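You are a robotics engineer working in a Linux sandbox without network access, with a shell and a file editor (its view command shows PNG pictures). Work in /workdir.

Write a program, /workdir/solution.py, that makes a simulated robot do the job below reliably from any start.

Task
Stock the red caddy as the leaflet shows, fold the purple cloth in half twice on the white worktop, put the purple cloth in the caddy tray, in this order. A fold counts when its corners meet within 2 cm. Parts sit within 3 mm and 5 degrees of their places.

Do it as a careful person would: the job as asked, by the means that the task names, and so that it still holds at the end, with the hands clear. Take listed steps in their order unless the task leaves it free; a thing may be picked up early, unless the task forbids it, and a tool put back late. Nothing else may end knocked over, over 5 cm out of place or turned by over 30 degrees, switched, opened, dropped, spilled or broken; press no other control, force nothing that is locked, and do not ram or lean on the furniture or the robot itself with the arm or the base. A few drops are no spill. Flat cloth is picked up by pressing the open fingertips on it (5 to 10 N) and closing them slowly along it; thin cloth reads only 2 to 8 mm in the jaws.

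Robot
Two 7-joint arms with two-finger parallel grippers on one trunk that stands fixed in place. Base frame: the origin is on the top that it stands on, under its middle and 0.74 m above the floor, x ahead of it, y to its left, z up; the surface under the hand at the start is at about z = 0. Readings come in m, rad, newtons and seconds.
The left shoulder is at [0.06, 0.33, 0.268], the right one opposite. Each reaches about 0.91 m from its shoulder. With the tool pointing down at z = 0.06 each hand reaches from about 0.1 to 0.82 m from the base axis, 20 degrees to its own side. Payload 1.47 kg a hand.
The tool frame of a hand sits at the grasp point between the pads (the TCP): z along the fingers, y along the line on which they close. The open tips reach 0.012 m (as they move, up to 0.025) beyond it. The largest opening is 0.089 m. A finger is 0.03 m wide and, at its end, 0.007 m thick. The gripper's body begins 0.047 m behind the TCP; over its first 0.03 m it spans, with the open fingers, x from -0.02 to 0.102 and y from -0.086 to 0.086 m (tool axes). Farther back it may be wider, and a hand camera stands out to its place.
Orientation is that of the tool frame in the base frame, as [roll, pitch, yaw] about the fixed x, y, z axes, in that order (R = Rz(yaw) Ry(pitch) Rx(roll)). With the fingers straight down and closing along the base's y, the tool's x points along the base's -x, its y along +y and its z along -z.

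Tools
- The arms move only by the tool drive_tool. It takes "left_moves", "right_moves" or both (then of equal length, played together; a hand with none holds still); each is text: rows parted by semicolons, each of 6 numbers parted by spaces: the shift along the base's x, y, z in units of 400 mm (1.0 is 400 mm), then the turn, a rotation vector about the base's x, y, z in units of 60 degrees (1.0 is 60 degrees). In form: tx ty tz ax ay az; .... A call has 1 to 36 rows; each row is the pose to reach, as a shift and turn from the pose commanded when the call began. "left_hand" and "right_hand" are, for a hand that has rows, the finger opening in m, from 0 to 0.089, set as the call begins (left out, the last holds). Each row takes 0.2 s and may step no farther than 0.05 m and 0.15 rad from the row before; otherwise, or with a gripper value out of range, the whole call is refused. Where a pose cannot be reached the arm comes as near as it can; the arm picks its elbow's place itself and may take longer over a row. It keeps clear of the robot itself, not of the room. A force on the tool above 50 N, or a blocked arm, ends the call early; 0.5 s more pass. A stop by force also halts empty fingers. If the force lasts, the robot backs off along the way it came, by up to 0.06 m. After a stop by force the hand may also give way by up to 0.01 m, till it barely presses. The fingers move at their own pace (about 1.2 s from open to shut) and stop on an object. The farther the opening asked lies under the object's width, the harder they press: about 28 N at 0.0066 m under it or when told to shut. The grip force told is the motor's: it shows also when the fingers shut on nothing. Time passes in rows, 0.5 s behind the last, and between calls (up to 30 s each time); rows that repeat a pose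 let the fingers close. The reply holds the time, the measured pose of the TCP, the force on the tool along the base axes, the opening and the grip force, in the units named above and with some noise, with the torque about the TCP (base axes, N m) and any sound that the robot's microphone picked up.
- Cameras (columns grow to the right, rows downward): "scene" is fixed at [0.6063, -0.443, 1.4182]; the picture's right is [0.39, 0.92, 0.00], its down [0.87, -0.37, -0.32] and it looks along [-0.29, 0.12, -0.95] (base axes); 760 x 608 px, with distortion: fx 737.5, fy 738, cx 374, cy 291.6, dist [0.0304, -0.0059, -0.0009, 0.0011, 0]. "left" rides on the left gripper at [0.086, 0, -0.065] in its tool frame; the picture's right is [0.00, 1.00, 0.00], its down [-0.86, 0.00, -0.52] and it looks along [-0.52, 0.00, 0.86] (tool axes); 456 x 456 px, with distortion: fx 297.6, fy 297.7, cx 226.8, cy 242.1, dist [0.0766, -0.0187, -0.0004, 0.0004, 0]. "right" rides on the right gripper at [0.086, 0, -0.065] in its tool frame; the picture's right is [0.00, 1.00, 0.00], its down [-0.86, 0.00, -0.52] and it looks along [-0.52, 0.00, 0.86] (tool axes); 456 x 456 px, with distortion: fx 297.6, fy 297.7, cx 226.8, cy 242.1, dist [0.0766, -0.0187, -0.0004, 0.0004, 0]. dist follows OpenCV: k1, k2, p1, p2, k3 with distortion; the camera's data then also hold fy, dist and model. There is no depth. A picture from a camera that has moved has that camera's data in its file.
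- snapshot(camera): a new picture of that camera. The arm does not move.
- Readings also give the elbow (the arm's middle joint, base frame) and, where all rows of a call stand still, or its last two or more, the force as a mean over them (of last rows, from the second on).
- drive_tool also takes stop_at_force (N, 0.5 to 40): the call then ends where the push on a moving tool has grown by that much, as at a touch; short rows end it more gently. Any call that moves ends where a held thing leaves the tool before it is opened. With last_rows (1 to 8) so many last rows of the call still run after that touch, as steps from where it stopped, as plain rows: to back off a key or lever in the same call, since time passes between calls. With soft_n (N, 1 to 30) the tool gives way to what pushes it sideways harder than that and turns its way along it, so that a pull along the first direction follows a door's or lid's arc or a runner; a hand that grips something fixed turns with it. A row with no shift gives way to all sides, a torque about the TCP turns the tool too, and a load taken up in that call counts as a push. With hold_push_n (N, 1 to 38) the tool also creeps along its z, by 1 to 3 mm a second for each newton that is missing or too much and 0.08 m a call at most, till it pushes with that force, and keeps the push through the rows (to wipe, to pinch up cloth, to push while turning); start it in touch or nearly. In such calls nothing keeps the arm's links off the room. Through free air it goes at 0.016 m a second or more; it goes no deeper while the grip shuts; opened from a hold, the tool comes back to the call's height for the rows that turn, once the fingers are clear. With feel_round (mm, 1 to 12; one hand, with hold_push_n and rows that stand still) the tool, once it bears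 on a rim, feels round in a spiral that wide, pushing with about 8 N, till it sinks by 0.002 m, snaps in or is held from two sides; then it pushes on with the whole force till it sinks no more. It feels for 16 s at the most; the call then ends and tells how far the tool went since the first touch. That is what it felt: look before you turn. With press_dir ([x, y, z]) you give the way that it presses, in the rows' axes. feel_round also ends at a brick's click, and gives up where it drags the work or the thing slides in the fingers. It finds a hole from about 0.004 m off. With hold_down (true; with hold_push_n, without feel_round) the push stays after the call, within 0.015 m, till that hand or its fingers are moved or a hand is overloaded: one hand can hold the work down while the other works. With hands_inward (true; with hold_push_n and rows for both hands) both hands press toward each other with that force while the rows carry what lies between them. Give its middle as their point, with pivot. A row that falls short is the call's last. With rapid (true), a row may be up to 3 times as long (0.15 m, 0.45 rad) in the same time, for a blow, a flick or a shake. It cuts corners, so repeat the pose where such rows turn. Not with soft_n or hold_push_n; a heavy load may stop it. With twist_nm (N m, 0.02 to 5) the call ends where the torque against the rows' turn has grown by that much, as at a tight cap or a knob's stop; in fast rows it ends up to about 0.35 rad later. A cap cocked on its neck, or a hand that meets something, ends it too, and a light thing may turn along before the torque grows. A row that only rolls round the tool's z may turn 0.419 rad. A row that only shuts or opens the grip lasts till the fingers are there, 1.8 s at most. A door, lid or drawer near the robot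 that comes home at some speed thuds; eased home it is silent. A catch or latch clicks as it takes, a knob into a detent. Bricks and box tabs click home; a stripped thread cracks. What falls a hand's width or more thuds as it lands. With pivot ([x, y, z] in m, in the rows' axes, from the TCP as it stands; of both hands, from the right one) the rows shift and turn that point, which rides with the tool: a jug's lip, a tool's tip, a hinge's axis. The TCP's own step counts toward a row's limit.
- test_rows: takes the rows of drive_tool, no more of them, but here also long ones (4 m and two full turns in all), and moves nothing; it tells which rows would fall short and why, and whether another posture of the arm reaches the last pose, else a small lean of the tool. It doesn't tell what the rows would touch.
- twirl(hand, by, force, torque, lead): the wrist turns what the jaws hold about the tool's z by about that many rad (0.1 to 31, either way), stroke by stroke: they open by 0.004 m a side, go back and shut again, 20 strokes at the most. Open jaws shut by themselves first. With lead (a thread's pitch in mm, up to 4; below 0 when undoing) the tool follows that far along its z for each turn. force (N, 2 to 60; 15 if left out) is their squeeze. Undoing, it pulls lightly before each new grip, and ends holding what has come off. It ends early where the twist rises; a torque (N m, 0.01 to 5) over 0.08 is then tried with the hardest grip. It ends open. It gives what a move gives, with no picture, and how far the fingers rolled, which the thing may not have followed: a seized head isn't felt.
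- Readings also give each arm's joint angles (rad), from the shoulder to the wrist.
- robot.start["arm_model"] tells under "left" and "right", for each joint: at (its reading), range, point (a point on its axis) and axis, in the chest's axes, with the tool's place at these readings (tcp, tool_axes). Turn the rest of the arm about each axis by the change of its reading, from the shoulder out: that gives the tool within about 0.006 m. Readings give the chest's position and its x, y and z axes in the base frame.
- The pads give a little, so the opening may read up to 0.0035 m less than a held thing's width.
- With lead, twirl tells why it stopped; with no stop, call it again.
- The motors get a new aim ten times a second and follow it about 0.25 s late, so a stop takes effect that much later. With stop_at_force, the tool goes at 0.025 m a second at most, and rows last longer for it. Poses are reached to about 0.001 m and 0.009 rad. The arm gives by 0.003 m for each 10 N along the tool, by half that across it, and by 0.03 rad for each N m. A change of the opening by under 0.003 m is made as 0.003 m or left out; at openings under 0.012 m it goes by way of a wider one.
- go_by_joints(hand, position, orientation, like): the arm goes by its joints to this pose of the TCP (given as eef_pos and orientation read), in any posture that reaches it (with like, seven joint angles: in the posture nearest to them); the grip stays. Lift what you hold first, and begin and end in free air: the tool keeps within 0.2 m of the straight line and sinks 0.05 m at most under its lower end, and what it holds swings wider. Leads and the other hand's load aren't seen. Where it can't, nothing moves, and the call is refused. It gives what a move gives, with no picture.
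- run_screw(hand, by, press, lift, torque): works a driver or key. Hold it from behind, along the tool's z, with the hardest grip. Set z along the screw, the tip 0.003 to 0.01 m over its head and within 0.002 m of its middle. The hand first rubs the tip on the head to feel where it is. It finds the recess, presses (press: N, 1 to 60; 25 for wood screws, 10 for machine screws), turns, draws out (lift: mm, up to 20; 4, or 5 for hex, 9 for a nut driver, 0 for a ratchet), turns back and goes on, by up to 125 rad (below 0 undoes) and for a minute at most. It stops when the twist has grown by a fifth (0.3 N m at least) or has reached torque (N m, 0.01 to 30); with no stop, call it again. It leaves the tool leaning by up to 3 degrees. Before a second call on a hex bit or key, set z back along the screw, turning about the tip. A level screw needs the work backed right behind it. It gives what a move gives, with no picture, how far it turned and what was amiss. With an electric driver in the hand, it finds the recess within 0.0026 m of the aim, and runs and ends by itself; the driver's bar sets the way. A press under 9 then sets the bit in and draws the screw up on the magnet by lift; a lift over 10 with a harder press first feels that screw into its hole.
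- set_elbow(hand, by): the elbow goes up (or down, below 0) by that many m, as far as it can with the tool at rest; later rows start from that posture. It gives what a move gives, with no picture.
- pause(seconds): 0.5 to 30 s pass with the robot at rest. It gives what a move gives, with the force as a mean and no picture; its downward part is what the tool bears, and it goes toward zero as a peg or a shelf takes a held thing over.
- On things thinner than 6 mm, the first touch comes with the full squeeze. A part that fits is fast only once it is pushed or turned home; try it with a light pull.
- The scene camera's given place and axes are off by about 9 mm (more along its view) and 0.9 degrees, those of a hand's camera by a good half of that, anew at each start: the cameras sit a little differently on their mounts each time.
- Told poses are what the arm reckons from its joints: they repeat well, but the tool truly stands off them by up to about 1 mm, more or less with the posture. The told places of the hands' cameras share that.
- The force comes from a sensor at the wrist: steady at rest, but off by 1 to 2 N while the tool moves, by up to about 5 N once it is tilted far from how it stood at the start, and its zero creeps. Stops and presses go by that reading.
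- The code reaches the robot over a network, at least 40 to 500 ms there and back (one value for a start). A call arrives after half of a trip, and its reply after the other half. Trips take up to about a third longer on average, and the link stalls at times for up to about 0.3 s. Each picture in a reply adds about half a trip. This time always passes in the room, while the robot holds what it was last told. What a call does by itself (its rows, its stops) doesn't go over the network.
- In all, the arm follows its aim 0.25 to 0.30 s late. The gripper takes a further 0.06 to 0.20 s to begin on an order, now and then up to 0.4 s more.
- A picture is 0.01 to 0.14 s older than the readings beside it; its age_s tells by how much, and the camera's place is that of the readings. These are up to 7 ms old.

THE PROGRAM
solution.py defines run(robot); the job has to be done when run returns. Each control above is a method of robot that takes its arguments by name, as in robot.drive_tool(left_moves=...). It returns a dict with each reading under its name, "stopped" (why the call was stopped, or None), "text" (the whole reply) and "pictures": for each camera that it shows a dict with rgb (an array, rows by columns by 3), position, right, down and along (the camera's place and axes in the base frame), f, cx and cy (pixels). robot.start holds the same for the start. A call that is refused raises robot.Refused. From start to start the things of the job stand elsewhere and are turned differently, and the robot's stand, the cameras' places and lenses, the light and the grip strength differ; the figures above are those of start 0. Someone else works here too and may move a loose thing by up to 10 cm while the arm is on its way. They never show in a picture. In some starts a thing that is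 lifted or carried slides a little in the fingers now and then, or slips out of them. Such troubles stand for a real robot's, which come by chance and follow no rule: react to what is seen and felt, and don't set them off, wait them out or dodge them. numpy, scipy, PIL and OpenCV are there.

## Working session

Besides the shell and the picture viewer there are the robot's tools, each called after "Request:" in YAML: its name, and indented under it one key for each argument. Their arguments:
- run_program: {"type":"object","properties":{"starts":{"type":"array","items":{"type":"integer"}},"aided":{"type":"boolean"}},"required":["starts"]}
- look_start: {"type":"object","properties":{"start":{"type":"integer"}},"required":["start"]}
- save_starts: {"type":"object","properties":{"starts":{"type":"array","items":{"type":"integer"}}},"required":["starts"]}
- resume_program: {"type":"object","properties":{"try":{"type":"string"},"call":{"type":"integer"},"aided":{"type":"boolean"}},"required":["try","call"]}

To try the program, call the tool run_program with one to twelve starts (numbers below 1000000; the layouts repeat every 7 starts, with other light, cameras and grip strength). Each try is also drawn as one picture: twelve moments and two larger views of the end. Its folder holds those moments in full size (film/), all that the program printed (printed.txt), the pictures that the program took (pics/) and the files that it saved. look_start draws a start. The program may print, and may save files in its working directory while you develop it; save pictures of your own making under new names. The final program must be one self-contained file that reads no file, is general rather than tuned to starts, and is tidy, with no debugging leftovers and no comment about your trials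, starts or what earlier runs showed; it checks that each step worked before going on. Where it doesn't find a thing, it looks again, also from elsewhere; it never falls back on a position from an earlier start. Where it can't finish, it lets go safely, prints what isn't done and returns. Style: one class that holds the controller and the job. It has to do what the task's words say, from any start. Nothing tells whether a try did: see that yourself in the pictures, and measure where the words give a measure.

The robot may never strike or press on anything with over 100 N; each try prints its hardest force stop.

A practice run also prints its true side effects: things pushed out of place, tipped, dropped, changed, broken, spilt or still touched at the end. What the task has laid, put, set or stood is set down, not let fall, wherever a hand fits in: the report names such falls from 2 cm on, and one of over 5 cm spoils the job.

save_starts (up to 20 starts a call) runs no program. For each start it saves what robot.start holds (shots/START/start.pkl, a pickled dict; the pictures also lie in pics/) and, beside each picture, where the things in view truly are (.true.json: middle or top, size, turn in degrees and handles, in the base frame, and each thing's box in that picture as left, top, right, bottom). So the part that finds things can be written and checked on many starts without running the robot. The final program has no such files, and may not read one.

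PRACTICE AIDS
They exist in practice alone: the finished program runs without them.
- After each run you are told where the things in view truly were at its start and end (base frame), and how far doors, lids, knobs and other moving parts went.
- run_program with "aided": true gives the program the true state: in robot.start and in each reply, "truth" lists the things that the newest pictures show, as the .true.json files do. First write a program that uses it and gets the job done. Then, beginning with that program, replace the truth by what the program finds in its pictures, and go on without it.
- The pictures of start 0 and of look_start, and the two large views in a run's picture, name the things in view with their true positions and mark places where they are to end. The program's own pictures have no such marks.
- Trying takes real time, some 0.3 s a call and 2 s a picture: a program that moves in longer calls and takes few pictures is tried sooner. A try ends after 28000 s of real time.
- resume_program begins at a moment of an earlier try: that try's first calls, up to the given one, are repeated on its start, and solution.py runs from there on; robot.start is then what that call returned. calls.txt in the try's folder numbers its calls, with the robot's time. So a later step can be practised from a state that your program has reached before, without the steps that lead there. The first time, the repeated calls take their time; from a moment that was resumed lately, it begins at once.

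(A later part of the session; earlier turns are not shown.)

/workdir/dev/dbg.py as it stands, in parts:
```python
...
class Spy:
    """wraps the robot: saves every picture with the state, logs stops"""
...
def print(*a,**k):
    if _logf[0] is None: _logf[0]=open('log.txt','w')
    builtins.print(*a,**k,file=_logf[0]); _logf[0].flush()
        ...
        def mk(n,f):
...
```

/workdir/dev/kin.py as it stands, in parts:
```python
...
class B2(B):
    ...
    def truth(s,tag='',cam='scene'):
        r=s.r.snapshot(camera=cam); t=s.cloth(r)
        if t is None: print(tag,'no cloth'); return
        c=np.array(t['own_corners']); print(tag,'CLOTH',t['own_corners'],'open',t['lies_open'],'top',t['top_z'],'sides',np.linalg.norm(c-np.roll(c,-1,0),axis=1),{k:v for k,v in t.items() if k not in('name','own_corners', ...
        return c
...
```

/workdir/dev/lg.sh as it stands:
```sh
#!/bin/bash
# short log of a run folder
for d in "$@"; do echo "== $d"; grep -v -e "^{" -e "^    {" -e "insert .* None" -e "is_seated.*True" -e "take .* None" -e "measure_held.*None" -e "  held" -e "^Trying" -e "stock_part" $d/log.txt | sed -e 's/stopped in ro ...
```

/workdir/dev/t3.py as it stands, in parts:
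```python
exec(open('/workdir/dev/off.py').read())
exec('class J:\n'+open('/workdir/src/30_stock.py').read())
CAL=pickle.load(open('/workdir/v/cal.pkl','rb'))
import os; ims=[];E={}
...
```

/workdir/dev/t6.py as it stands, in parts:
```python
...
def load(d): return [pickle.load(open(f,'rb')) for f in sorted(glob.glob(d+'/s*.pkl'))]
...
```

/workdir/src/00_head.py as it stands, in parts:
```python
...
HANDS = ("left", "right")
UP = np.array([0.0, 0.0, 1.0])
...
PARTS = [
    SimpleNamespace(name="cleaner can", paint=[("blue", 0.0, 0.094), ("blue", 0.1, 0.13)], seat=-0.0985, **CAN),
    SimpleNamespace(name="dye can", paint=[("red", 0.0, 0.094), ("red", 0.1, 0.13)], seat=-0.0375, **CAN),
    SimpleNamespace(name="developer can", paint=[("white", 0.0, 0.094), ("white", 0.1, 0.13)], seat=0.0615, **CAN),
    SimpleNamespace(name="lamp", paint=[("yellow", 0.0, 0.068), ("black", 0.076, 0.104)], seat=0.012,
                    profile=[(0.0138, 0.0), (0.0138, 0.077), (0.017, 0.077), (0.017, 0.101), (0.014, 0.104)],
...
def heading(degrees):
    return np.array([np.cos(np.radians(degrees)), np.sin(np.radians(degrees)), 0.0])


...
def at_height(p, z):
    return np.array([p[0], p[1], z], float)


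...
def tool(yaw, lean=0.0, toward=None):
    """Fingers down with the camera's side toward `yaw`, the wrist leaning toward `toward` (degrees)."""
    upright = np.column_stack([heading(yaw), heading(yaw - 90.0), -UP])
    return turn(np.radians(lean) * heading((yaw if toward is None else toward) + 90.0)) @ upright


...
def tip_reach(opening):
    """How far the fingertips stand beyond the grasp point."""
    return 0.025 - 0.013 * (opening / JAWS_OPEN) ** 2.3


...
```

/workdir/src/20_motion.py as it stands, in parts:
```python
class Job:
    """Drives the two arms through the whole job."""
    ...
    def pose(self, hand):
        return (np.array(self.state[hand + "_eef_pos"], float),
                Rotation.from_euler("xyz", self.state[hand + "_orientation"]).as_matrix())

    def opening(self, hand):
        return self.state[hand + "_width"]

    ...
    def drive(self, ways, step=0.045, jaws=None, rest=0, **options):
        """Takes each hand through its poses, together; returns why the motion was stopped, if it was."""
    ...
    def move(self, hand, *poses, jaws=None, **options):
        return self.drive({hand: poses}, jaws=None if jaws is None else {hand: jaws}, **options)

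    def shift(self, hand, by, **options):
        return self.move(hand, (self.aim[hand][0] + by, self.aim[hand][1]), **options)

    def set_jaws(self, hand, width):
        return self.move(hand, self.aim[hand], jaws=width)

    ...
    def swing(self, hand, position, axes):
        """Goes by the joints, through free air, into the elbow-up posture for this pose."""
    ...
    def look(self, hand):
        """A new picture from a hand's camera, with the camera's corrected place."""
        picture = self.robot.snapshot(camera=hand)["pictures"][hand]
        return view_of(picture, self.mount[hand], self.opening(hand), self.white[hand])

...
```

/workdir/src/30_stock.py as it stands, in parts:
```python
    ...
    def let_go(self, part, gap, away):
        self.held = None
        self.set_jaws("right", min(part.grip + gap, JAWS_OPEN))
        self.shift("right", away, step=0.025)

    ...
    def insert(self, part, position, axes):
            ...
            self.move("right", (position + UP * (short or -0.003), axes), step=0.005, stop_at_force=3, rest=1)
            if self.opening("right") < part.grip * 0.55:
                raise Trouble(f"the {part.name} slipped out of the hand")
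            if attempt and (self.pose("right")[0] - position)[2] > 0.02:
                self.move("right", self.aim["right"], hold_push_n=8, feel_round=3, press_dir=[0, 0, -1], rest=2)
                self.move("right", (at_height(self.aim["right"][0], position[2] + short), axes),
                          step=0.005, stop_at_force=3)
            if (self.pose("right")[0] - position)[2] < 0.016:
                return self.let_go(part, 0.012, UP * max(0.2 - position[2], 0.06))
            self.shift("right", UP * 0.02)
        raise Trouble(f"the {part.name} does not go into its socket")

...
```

Request:
run_program:
  starts: [41,42,43,44,45,46]
  aided: true

```text
start 41: the program ran to its end; ended at 261 s after 141 calls; force stops 0; side effects: none; picture: runs/017_start41/film.png
truly, at the start (base frame, m): cleaner can middle [0.228, -0.463, 0.067], turned 131.0 degrees; dye can middle [0.075, -0.676, 0.067], turned 136.0 degrees; developer can middle [0.033, -0.518, 0.067], turned 167.0 degrees; pocket lamp middle [0.115, -0.518, 0.052], turned 96.0 degrees; marking crayon middle [0.355, -0.521, 0.043], turned 116.0 degrees; purple cloth middle [0.227, -0.266, 0.019], its own corners [[0.198, -0.319, 0.001], [0.143, -0.22, 0.001], [0.334, -0.243, 0.001], [0.223, -0.389, 0.002]], 28% lying open; white worktop top [0.044, -0.24, 0.0], turned 90.0 degrees; caddy tray top [0.255, 0.095, 0.004], turned 90.0 degrees; clipboard middle [-0.148, -0.73, 0.009], turned 94.0 degrees; red caddy middle [0.217, 0.095, 0.021], turned 90.0 degrees
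truly, at the end (base frame, m): cleaner can middle [0.107, -0.002, 0.071], turned -173.0 degrees; dye can middle [0.108, 0.057, 0.071], turned -53.0 degrees; developer can middle [0.108, 0.157, 0.071], turned -29.0 degrees; pocket lamp middle [0.108, 0.107, 0.056], turned 92.0 degrees; marking crayon middle [0.108, 0.205, 0.047], turned 68.0 degrees; purple cloth middle [0.227, -0.266, 0.019], its own corners [[0.198, -0.319, 0.001], [0.143, -0.22, 0.001], [0.334, -0.243, 0.001], [0.223, -0.389, 0.002]], 28% lying open; white worktop top [0.044, -0.24, 0.0], turned 90.0 degrees; caddy tray top [0.255, 0.095, 0.004], turned 90.0 degrees

start 42: the program ran to its end; ended at 303 s after 161 calls; force stops 0; side effects: none; picture: runs/017_start42/film.png
truly, at the start (base frame, m): cleaner can middle [0.195, -0.527, 0.067], turned 83.0 degrees; dye can middle [0.066, -0.681, 0.067], turned 103.0 degrees; developer can middle [0.158, -0.412, 0.067], turned 142.0 degrees; pocket lamp middle [0.325, -0.622, 0.052], turned 75.0 degrees; marking crayon middle [0.267, -0.491, 0.043], turned 96.0 degrees; purple cloth middle [0.227, -0.266, 0.019], its own corners [[0.198, -0.319, 0.001], [0.143, -0.22, 0.001], [0.334, -0.242, 0.001], [0.223, -0.389, 0.002]], 28% lying open; white worktop top [0.044, -0.24, 0.0], turned 90.0 degrees; caddy tray top [0.254, 0.095, 0.004], turned 90.0 degrees; clipboard middle [-0.148, -0.73, 0.009], turned 94.0 degrees; red caddy middle [0.217, 0.095, 0.021], turned 90.0 degrees
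truly, at the end (base frame, m): cleaner can middle [0.107, -0.003, 0.071], turned 157.0 degrees; dye can middle [0.108, 0.057, 0.071], turned -83.0 degrees; developer can middle [0.107, 0.156, 0.071], turned -113.0 degrees; pocket lamp middle [0.108, 0.108, 0.056], turned -154.0 degrees; marking crayon middle [0.108, 0.204, 0.047], turned -119.0 degrees; purple cloth middle [0.227, -0.266, 0.019], its own corners [[0.198, -0.319, 0.001], [0.143, -0.22, 0.001], [0.334, -0.242, 0.001], [0.223, -0.389, 0.002]], 28% lying open; white worktop top [0.044, -0.24, 0.0], turned 90.0 degrees; caddy tray top [0.255, 0.095, 0.004], turned 90.0 degrees; lap joint middle [0.232, 0.75, 0.008], turned 95.0 degrees; leaflet middle [-0.212, 1.09, 0.133], turned 90.0 degrees

start 43: the program ran to its end; ended at 445 s after 258 calls; force stops 0; side effects: none; picture: runs/017_start43/film.png
truly, at the start (base frame, m): cleaner can middle [0.162, -0.429, 0.067], turned 122.0 degrees; dye can middle [0.072, -0.643, 0.067], turned 143.0 degrees; developer can middle [-0.009, -0.491, 0.067], turned 146.0 degrees; pocket lamp middle [0.207, -0.605, 0.052], turned 119.0 degrees; marking crayon middle [0.259, -0.405, 0.043], turned 79.0 degrees; purple cloth middle [0.227, -0.266, 0.019], its own corners [[0.198, -0.319, 0.001], [0.143, -0.22, 0.001], [0.334, -0.242, 0.001], [0.223, -0.389, 0.002]], 28% lying open; white worktop top [0.044, -0.24, 0.0], turned 90.0 degrees; caddy tray top [0.254, 0.095, 0.004], turned 90.0 degrees; red caddy middle [0.217, 0.095, 0.021], turned 90.0 degrees; clipboard middle [-0.148, -0.73, 0.009], turned 94.0 degrees
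truly, at the end (base frame, m): cleaner can middle [0.107, -0.003, 0.071], turned 138.0 degrees; dye can middle [0.108, 0.057, 0.071], turned -45.0 degrees; developer can middle [0.107, 0.157, 0.071], turned -65.0 degrees; pocket lamp middle [0.107, 0.108, 0.056], turned -95.0 degrees; marking crayon middle [0.108, 0.204, 0.047], turned 44.0 degrees; purple cloth middle [0.227, -0.266, 0.019], its own corners [[0.198, -0.319, 0.001], [0.143, -0.22, 0.001], [0.334, -0.242, 0.001], [0.223, -0.389, 0.002]], 28% lying open; white worktop top [0.044, -0.24, 0.0], turned 90.0 degrees; caddy tray top [0.254, 0.095, 0.004], turned 90.0 degrees

start 44: the program ran to its end; ended at 390 s after 211 calls; force stops 0; side effects: none; picture: runs/017_start44/film.png
truly, at the start (base frame, m): cleaner can middle [0.177, -0.435, 0.067], turned 121.0 degrees; dye can middle [0.081, -0.662, 0.067], turned 121.0 degrees; developer can middle [0.086, -0.477, 0.067], turned 155.0 degrees; pocket lamp middle [0.163, -0.543, 0.052], turned 89.0 degrees; marking crayon middle [0.228, -0.609, 0.043], turned 125.0 degrees; purple cloth middle [0.227, -0.266, 0.019], its own corners [[0.198, -0.319, 0.001], [0.143, -0.22, 0.001], [0.334, -0.243, 0.001], [0.223, -0.389, 0.002]], 28% lying open; white worktop top [0.044, -0.24, 0.0], turned 90.0 degrees; caddy tray top [0.255, 0.095, 0.004], turned 90.0 degrees; clipboard middle [-0.148, -0.73, 0.009], turned 94.0 degrees; red caddy middle [0.217, 0.095, 0.021], turned 90.0 degrees
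truly, at the end (base frame, m): cleaner can middle [0.107, -0.003, 0.071], turned 159.0 degrees; dye can middle [0.108, 0.058, 0.071], turned -67.0 degrees; developer can middle [0.107, 0.157, 0.071], turned -64.0 degrees; pocket lamp middle [0.107, 0.107, 0.056], turned 0.0 degrees; marking crayon middle [0.108, 0.204, 0.047], turned 107.0 degrees; purple cloth middle [0.227, -0.266, 0.019], its own corners [[0.198, -0.319, 0.001], [0.143, -0.22, 0.001], [0.334, -0.243, 0.001], [0.223, -0.389, 0.002]], 28% lying open; white worktop top [0.044, -0.24, 0.0], turned 90.0 degrees; caddy tray top [0.255, 0.095, 0.004], turned 90.0 degrees

start 45: the program ran to its end; ended at 426 s after 185 calls; force stops 0; side effects: none; picture: runs/017_start45/film.png
truly, at the start (base frame, m): cleaner can middle [0.204, -0.557, 0.067], turned 148.0 degrees; dye can middle [0.107, -0.674, 0.067], turned 88.0 degrees; developer can middle [0.173, -0.39, 0.067], turned 120.0 degrees; pocket lamp middle [0.205, -0.682, 0.052], turned 96.0 degrees; marking crayon middle [0.367, -0.449, 0.043], turned 64.0 degrees; purple cloth middle [0.227, -0.266, 0.019], its own corners [[0.198, -0.319, 0.001], [0.143, -0.22, 0.001], [0.334, -0.243, 0.001], [0.223, -0.389, 0.002]], 28% lying open; white worktop top [0.044, -0.24, 0.0], turned 90.0 degrees; caddy tray top [0.255, 0.095, 0.004], turned 90.0 degrees; red caddy middle [0.217, 0.095, 0.021], turned 90.0 degrees; clipboard middle [-0.148, -0.73, 0.009], turned 94.0 degrees
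truly, at the end (base frame, m): cleaner can middle [0.108, -0.003, 0.071], turned -136.0 degrees; dye can middle [0.108, 0.058, 0.071], turned -107.0 degrees; developer can middle [0.107, 0.157, 0.071], turned -151.0 degrees; pocket lamp middle [0.107, 0.108, 0.056], turned -113.0 degrees; marking crayon middle [0.107, 0.204, 0.047], turned 21.0 degrees; purple cloth middle [0.215, 0.018, 0.027], its own corners [[0.114, -0.102, 0.001], [0.131, -0.026, 0.041], [0.303, 0.147, 0.005], [0.301, -0.071, 0.032]], 35% lying open; white worktop top [0.044, -0.24, 0.0], turned 90.0 degrees; caddy tray top [0.255, 0.095, 0.004], turned 90.0 degrees

start 46: the program ran to its end; ended at 310 s after 159 calls; force stops 0; side effects: none; picture: runs/017_start46/film.png
truly, at the start (base frame, m): cleaner can middle [0.342, -0.459, 0.067], turned 99.0 degrees; dye can middle [0.081, -0.7, 0.067], turned 114.0 degrees; developer can middle [0.011, -0.541, 0.067], turned 148.0 degrees; pocket lamp middle [0.145, -0.571, 0.052], turned 84.0 degrees; marking crayon middle [0.195, -0.607, 0.043], turned 69.0 degrees; purple cloth middle [0.227, -0.266, 0.019], its own corners [[0.198, -0.319, 0.001], [0.143, -0.22, 0.001], [0.334, -0.243, 0.001], [0.223, -0.389, 0.002]], 28% lying open; white worktop top [0.044, -0.24, 0.0], turned 90.0 degrees; caddy tray top [0.255, 0.095, 0.004], turned 90.0 degrees; red caddy middle [0.217, 0.095, 0.021], turned 90.0 degrees; clipboard middle [-0.148, -0.73, 0.009], turned 94.0 degrees
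truly, at the end (base frame, m): cleaner can middle [0.108, -0.002, 0.071], turned 141.0 degrees; dye can middle [0.109, 0.059, 0.071], turned -75.0 degrees; developer can middle [0.108, 0.156, 0.071], turned -31.0 degrees; pocket lamp middle [0.108, 0.108, 0.056], turned -123.0 degrees; marking crayon middle [0.108, 0.204, 0.047], turned -60.0 degrees; purple cloth middle [0.227, -0.266, 0.019], its own corners [[0.198, -0.319, 0.001], [0.143, -0.22, 0.001], [0.334, -0.243, 0.001], [0.223, -0.389, 0.002]], 28% lying open; white worktop top [0.044, -0.24, 0.0], turned 90.0 degrees; caddy tray top [0.255, 0.095, 0.004], turned 90.0 degrees
```

```bash
cd /workdir; N=40 W=120 dev/lg.sh runs/017_start* | grep -v -e free_hand -e "survey" -e "test drop" -e "is_seated.*False" -e "set_in_tray.*None"
```

```text
== runs/017_start41
TEST DROP lamp [ 0.2121 -0.168   0.1769]
real 258.468608379364
== runs/017_start42
TEST DROP crayon [0.22   0.1192 0.1378]
[266 s35] refind_caddy crayon -> None
  [286.3] is_seated drive_tool right [0.1149 0.2087 0.2112] w 0.0888   stopped in row 4 (left hand): the arm was blocked
[286] is_seated TROUBLE stopped in row 4 (left hand): the arm was blocked (arm near the other arm)
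real 305.6986927986145
== runs/017_start43
  [43.6] insert drive_tool right [ 0.2348 -0.439   0.2162] w 0.0308    the held thing left the tool
[44] insert TROUBLE  the held thing left the tool
  [244.8] insert drive_tool right [ 0.2157 -0.1057  0.123 ] w 0.0    the held thing left the tool
[245] insert TROUBLE  the held thing left the tool
[284 s46] measure_lying crayon -> ([ 0.2104 -0.1405  0.012 ], [-0.1291  0.9916 -0.    ])
[284 s46] pick_lying crayon -> False
[294 s46] pick_lying crayon -> True
[315 s50] measure_lying crayon -> ([0.2588 0.1583 0.016 ], [ 0.1843 -0.9829  0.    ])
[324] take TROUBLE the crayon was not between the fingers
[324] pick_lying TROUBLE the crayon was not between the fingers
[365 s63] measure_lying crayon -> ([0.2587 0.164  0.016 ], [ 0.1778 -0.9841  0.    ])
[375 s63] pick_lying crayon -> True
[409 s67] refind_caddy crayon -> None
  [428.3] is_seated drive_tool right [0.1132 0.207  0.21  ] w 0.0889   stopped in row 4 (left hand): the arm was blocked
[428] is_seated TROUBLE stopped in row 4 (left hand): the arm was blocked (arm near the other arm)
real 453.0268359184265
== runs/017_start44
TEST DROP lamp [0.2195 0.0546 0.1543]
[206 s31] measure_lying lamp -> ([0.2274 0.0571 0.021 ], [-0.5999 -0.8001  0.    ])
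[206 s31] pick_lying lamp -> False
[217 s31] pick_lying lamp -> True
  [218.8] set_in_tray drive_tool right [0.2054 0.0268 0.1435] w 0.0    the held thing left the tool
[219] set_in_tray TROUBLE  the held thing left the tool
[259 s44] measure_lying lamp -> ([0.2348 0.062  0.021 ], [-0.6208 -0.7839  0.    ])
[259 s44] pick_lying lamp -> False
[272 s44] pick_lying lamp -> True
[298 s48] measure_lying lamp -> ([0.2577 0.1685 0.021 ], [ 0.1782 -0.984   0.    ])
[309 s48] pick_lying lamp -> True
real 399.04556608200073
== runs/017_start45
TEST DROP crayon [ 0.2191 -0.0831  0.1425]
[288 s34] measure_lying crayon -> ([ 0.2679 -0.2138  0.012 ], [0.9694 0.2449 0.0185])
[288 s34] pick_lying crayon -> False
[304 s34] pick_lying crayon -> True
[329 s38] measure_lying crayon -> ([0.2723 0.1595 0.016 ], [ 0.2131 -0.977   0.0066])
[341 s38] pick_lying crayon -> True
[383 s42] refind_caddy crayon -> None
  [405.9] is_seated drive_tool right [0.1131 0.2054 0.2118] w 0.0887   stopped in row 5 (left hand): the arm was blocked
[406] is_seated TROUBLE stopped in row 5 (left hand): the arm was blocked (arm near the other arm)
real 482.35091614723206
== runs/017_start46
TEST DROP crayon [0.2154 0.1762 0.1258]
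real 308.73656392097473
```

```bash
cd /workdir && python3 - <<'E'
s=open('src/30_stock.py').read()
s=s.replace('''                return self.let_go(part, 0.012, UP * max(0.2 - position[2], 0.06))
''','''                self.let_go(part, 0.012, UP * max(0.185 - position[2], 0.06))
                return self.shift("right", 0.1 * heading(self.caddy[2] - 30))
''')
open('src/30_stock.py','w').write(s)
import pickle,numpy as np
c=pickle.load(open('v/cal.pkl','rb'))
out={}
for n in (26,27,28,29):
    k='/workdir/runs/011_start%d'%n
    out[n]={h:[np.round(x,5).tolist() for x in c[(k,h)]] for h in('left','right')}
open('dev/cals.py','w').write('CALS='+repr(out)+'\n')
E
cat > dev/cl.py <<'E'
def resumed(robot,n):
    spy=Spy(robot); j=Job(spy)
    for h in HANDS: j.white[h],j.mount[h],j.caddy=(np.array(x) for x in CALS[n][h])
    j.stocked=list(PARTS); spy.extra=lambda:dict(mount=dict(j.mount),white=dict(j.white),caddy=j.caddy)
    return spy,j
def scene(spy,tag=''):
    spy.tag=tag; r=spy.snapshot(camera='scene'); return corners(spy,tag)
def corners(spy,tag=''):
    t=spy.truth['purple cloth']; c=np.array(t['own_corners'])
    print(f"[{spy.last['time_s']:.0f} s{spy.n-1}]",tag,np.round(c*1000).astype(int).tolist(),'open',t.get('lies_open'),'top',t.get('top_z')); return c
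def hands(j):
    for h in HANDS: print('   ',h,j.pose(h)[0],'w',j.opening(h),'F',j.state[h+'_ft_force'],'q',np.round(j.state[h+'_joint angles'],2))
def tipped(point,axes,opening=0.0):
    """tool pose whose lowest fingertip edge is at point"""
    return np.array(point)-axes@[0.015*np.clip(-axes[2,0]/0.1,-1,1),0,tip_reach(opening)],axes
def pinch(j,hand,point,axes,opening=0.04,push=7):
    j.move(hand,tipped(point+UP*0.015,axes,opening),jaws=opening,rest=2)
    j.move(hand,tipped(point-UP*0.012,axes,opening),step=0.004,stop_at_force=4)
    j.move(hand,j.aim[hand],rest=2,hold_push_n=push)
    j.move(hand,j.aim[hand],jaws=0.0,rest=8,hold_push_n=push)
    print('pinch',hand,j.opening(hand),j.pose(hand)[0])
E
cat > dev/c1.py <<'E'
def run(robot):
    spy,j=resumed(robot,27)
    c=scene(spy,'start')
    j.swing('right',np.array([0.33,-0.27,0.26]),tool(10)); j.set_jaws('right',0.089); j.look('right')
    RL=tool(-20,0); RR=tool(-10,15)
    pr=np.array([0.228,-0.378,0]); pl=np.array([0.325,-0.25,0])
    j.swing('right',*tipped(pr+UP*0.1,RR)); j.look('right')
    pinch(j,'right',pr,RR); j.look('right')
    j.move('right',tipped(np.array([0.25,-0.44,0.02]),RR),step=0.01)
    j.swing('left',*tipped(pl+UP*0.12,RL)); j.look('left'); c=corners(spy)
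    pinch(j,'left',at_height(c[2],0)+(-0.008,-0.006,0),RL); j.look('left'); hands(j)
    RL2=tool(0,15); RR2=tool(0,15)
    j.drive({'left':[tipped([0.3,-0.17,0.1],RL2),tipped([0.30,-0.13,0.36],RL2)],'right':[tipped([0.28,-0.41,0.1],RR2),tipped([0.30,-0.37,0.36],RR2)]},step=0.025,rest=5)
    scene(spy,'lifted'); hands(j)
    for k in range(5):
        j.drive({'left':[(j.aim['left'][0]+(0,0.006,0),RL2)],'right':[(j.aim['right'][0]-(0,0.006,0),RR2)]},rest=4); hands(j)
        if abs(j.state['left_ft_force'][1]-j.state['right_ft_force'][1])>4: break
    scene(spy,'taut'); j.look('left'); j.look('right')
    print('real',time.time()-spy.t0)
E
cat > mkc.sh <<'E'
#!/bin/bash
cd /workdir; ./mk.sh src/00_head.py src/10_vision.py $(ls src/15_*.py 2>/dev/null) src/20_motion.py src/30_stock.py $(ls src/40_*.py 2>/dev/null) dev/model.py dev/cals.py dev/dbg.py dev/cl.py "$@"; python3 -c "import solution"
E
chmod +x mkc.sh; ./mkc.sh dev/c1.py; tail -4 runs/011_start27/calls.txt
```

```text
98 176.7 s snapshot
99 181.0 s go_by_joints
100 182.8 s drive_tool
101 183.0 s snapshot
```

Request:
resume_program:
  try: "011_start27"
  call: 100
  aided: true

```text
start 27: the program ran to its end; ended at 224 s after 25 calls; force stops 0; side effects: wiping cloth is still touched; picture: runs/018_start27/film.png
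truly, at the start (base frame, m): cleaner can middle [0.228, -0.463, 0.067], turned 131.0 degrees; dye can middle [0.075, -0.676, 0.067], turned 136.0 degrees; developer can middle [0.033, -0.518, 0.067], turned 167.0 degrees; pocket lamp middle [0.115, -0.518, 0.052], turned 96.0 degrees; marking crayon middle [0.355, -0.521, 0.043], turned 116.0 degrees; purple cloth middle [0.227, -0.266, 0.019], its own corners [[0.198, -0.319, 0.001], [0.143, -0.22, 0.001], [0.334, -0.242, 0.001], [0.223, -0.389, 0.002]], 28% lying open; white worktop top [0.044, -0.24, 0.0], turned 90.0 degrees; caddy tray top [0.254, 0.095, 0.004], turned 90.0 degrees; clipboard middle [-0.148, -0.73, 0.009], turned 94.0 degrees; red caddy middle [0.217, 0.095, 0.021], turned 90.0 degrees
truly, at the end (base frame, m): cleaner can middle [0.107, -0.003, 0.071], turned 179.0 degrees; dye can middle [0.108, 0.058, 0.071], turned -62.0 degrees; developer can middle [0.108, 0.157, 0.071], turned -50.0 degrees; pocket lamp middle [0.108, 0.108, 0.056], turned -100.0 degrees; marking crayon middle [0.107, 0.204, 0.047], turned 67.0 degrees; purple cloth middle [0.273, -0.211, 0.251], its own corners [[0.289, -0.33, 0.08], [0.197, -0.136, 0.121], [0.286, -0.115, 0.34], [0.293, -0.369, 0.358]], 11% lying open; white worktop top [0.044, -0.24, 0.0], turned 90.0 degrees; caddy tray top [0.254, 0.095, 0.004], turned 90.0 degrees
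```

```bash
cd /workdir; ls; ls runs | tail -5; cat dev/c1.py; cat dev/cl.py; cat runs/018_start27/log.txt | tail -40; wc -l src/*
```

```text
dev
mk.sh
mkc.sh
pics
runs
shots
show.sh
solution.py
src
start0
v
017_start43
017_start44
017_start45
017_start46
018_start27
def run(robot):
    spy,j=resumed(robot,27)
    c=scene(spy,'start')
    j.swing('right',np.array([0.33,-0.27,0.26]),tool(10)); j.set_jaws('right',0.089); j.look('right')
    RL=tool(-20,0); RR=tool(-10,15)
    pr=np.array([0.228,-0.378,0]); pl=np.array([0.325,-0.25,0])
    j.swing('right',*tipped(pr+UP*0.1,RR)); j.look('right')
    pinch(j,'right',pr,RR); j.look('right')
    j.move('right',tipped(np.array([0.25,-0.44,0.02]),RR),step=0.01)
    j.swing('left',*tipped(pl+UP*0.12,RL)); j.look('left'); c=corners(spy)
    pinch(j,'left',at_height(c[2],0)+(-0.008,-0.006,0),RL); j.look('left'); hands(j)
    RL2=tool(0,15); RR2=tool(0,15)
    j.drive({'left':[tipped([0.3,-0.17,0.1],RL2),tipped([0.30,-0.13,0.36],RL2)],'right':[tipped([0.28,-0.41,0.1],RR2),tipped([0.30,-0.37,0.36],RR2)]},step=0.025,rest=5)
    scene(spy,'lifted'); hands(j)
    for k in range(5):
        j.drive({'left':[(j.aim['left'][0]+(0,0.006,0),RL2)],'right':[(j.aim['right'][0]-(0,0.006,0),RR2)]},rest=4); hands(j)
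        if abs(j.state['left_ft_force'][1]-j.state['right_ft_force'][1])>4: break
    scene(spy,'taut'); j.look('left'); j.look('right')
    print('real',time.time()-spy.t0)
def resumed(robot,n):
    spy=Spy(robot); j=Job(spy)
    for h in HANDS: j.white[h],j.mount[h],j.caddy=(np.array(x) for x in CALS[n][h])
    j.stocked=list(PARTS); spy.extra=lambda:dict(mount=dict(j.mount),white=dict(j.white),caddy=j.caddy)
    return spy,j
def scene(spy,tag=''):
    spy.tag=tag; r=spy.snapshot(camera='scene'); return corners(spy,tag)
def corners(spy,tag=''):
    t=spy.truth['purple cloth']; c=np.array(t['own_corners'])
    print(f"[{spy.last['time_s']:.0f} s{spy.n-1}]",tag,np.round(c*1000).astype(int).tolist(),'open',t.get('lies_open'),'top',t.get('top_z')); return c
def hands(j):
    for h in HANDS: print('   ',h,j.pose(h)[0],'w',j.opening(h),'F',j.state[h+'_ft_force'],'q',np.round(j.state[h+'_joint angles'],2))
def tipped(point,axes,opening=0.0):
    """tool pose whose lowest fingertip edge is at point"""
    return np.array(point)-axes@[0.015*np.clip(-axes[2,0]/0.1,-1,1),0,tip_reach(opening)],axes
def pinch(j,hand,point,axes,opening=0.04,push=7):
    j.move(hand,tipped(point+UP*0.015,axes,opening),jaws=opening,rest=2)
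    j.move(hand,tipped(point-UP*0.012,axes,opening),step=0.004,stop_at_force=4)
    j.move(hand,j.aim[hand],rest=2,hold_push_n=push)
    j.move(hand,j.aim[hand],jaws=0.0,rest=8,hold_push_n=push)
    print('pinch',hand,j.opening(hand),j.pose(hand)[0])
[183 s0] start [[198, -319, 1], [143, -220, 1], [334, -242, 1], [223, -389, 2]] open 0.28 top 0.061
pinch right 0.0021 [ 0.2206 -0.3764  0.029 ]
[202 s4]  [[165, -323, 1], [140, -221, 4], [338, -250, 1], [245, -440, 19]] open 0.35 top 0.057
pinch left 0.0039 [ 0.3319 -0.2572  0.0271]
    left [ 0.3319 -0.2572  0.0271] w 0.0039 F [1.0, -0.2, 6.8] q [ 1.14  0.84  0.    1.41 -0.    0.89  0.79]
    right [ 0.2408 -0.4385  0.0454] w 0.0021 F [0.1, -0.1, -0.4] q [-0.39 -0.3  -0.1   2.93 -0.16  0.77 -0.18]
[221 s6] lifted [[298, -329, 78], [193, -137, 121], [286, -120, 339], [294, -365, 359]] open 0.11 top 0.383
    left [ 0.2894 -0.1312  0.3834] w 0.0039 F [1.1, -9.6, -0.1] q [0.95 0.29 0.06 1.22 0.22 1.77 1.03]
    right [ 0.2902 -0.3651  0.3853] w 0.0033 F [-1.5, 10.0, -0.9] q [-0.2  -0.57  0.06  2.07 -0.01  1.9  -0.18]
    left [ 0.2891 -0.128   0.3842] w 0.0033 F [1.5, -16.6, 0.1] q [0.94 0.26 0.06 1.25 0.22 1.75 1.02]
    right [ 0.29   -0.3685  0.3853] w 0.0039 F [-1.8, 17.1, -0.8] q [-0.2  -0.56  0.04  2.07 -0.01  1.9  -0.19]
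[223 s7] taut [[287, -330, 80], [198, -130, 121], [286, -115, 340], [293, -369, 358]] open 0.11 top 0.384
real 141.02481484413147
  197 src/00_head.py
  375 src/10_vision.py
  155 src/20_motion.py
  452 src/30_stock.py
 1179 total
```

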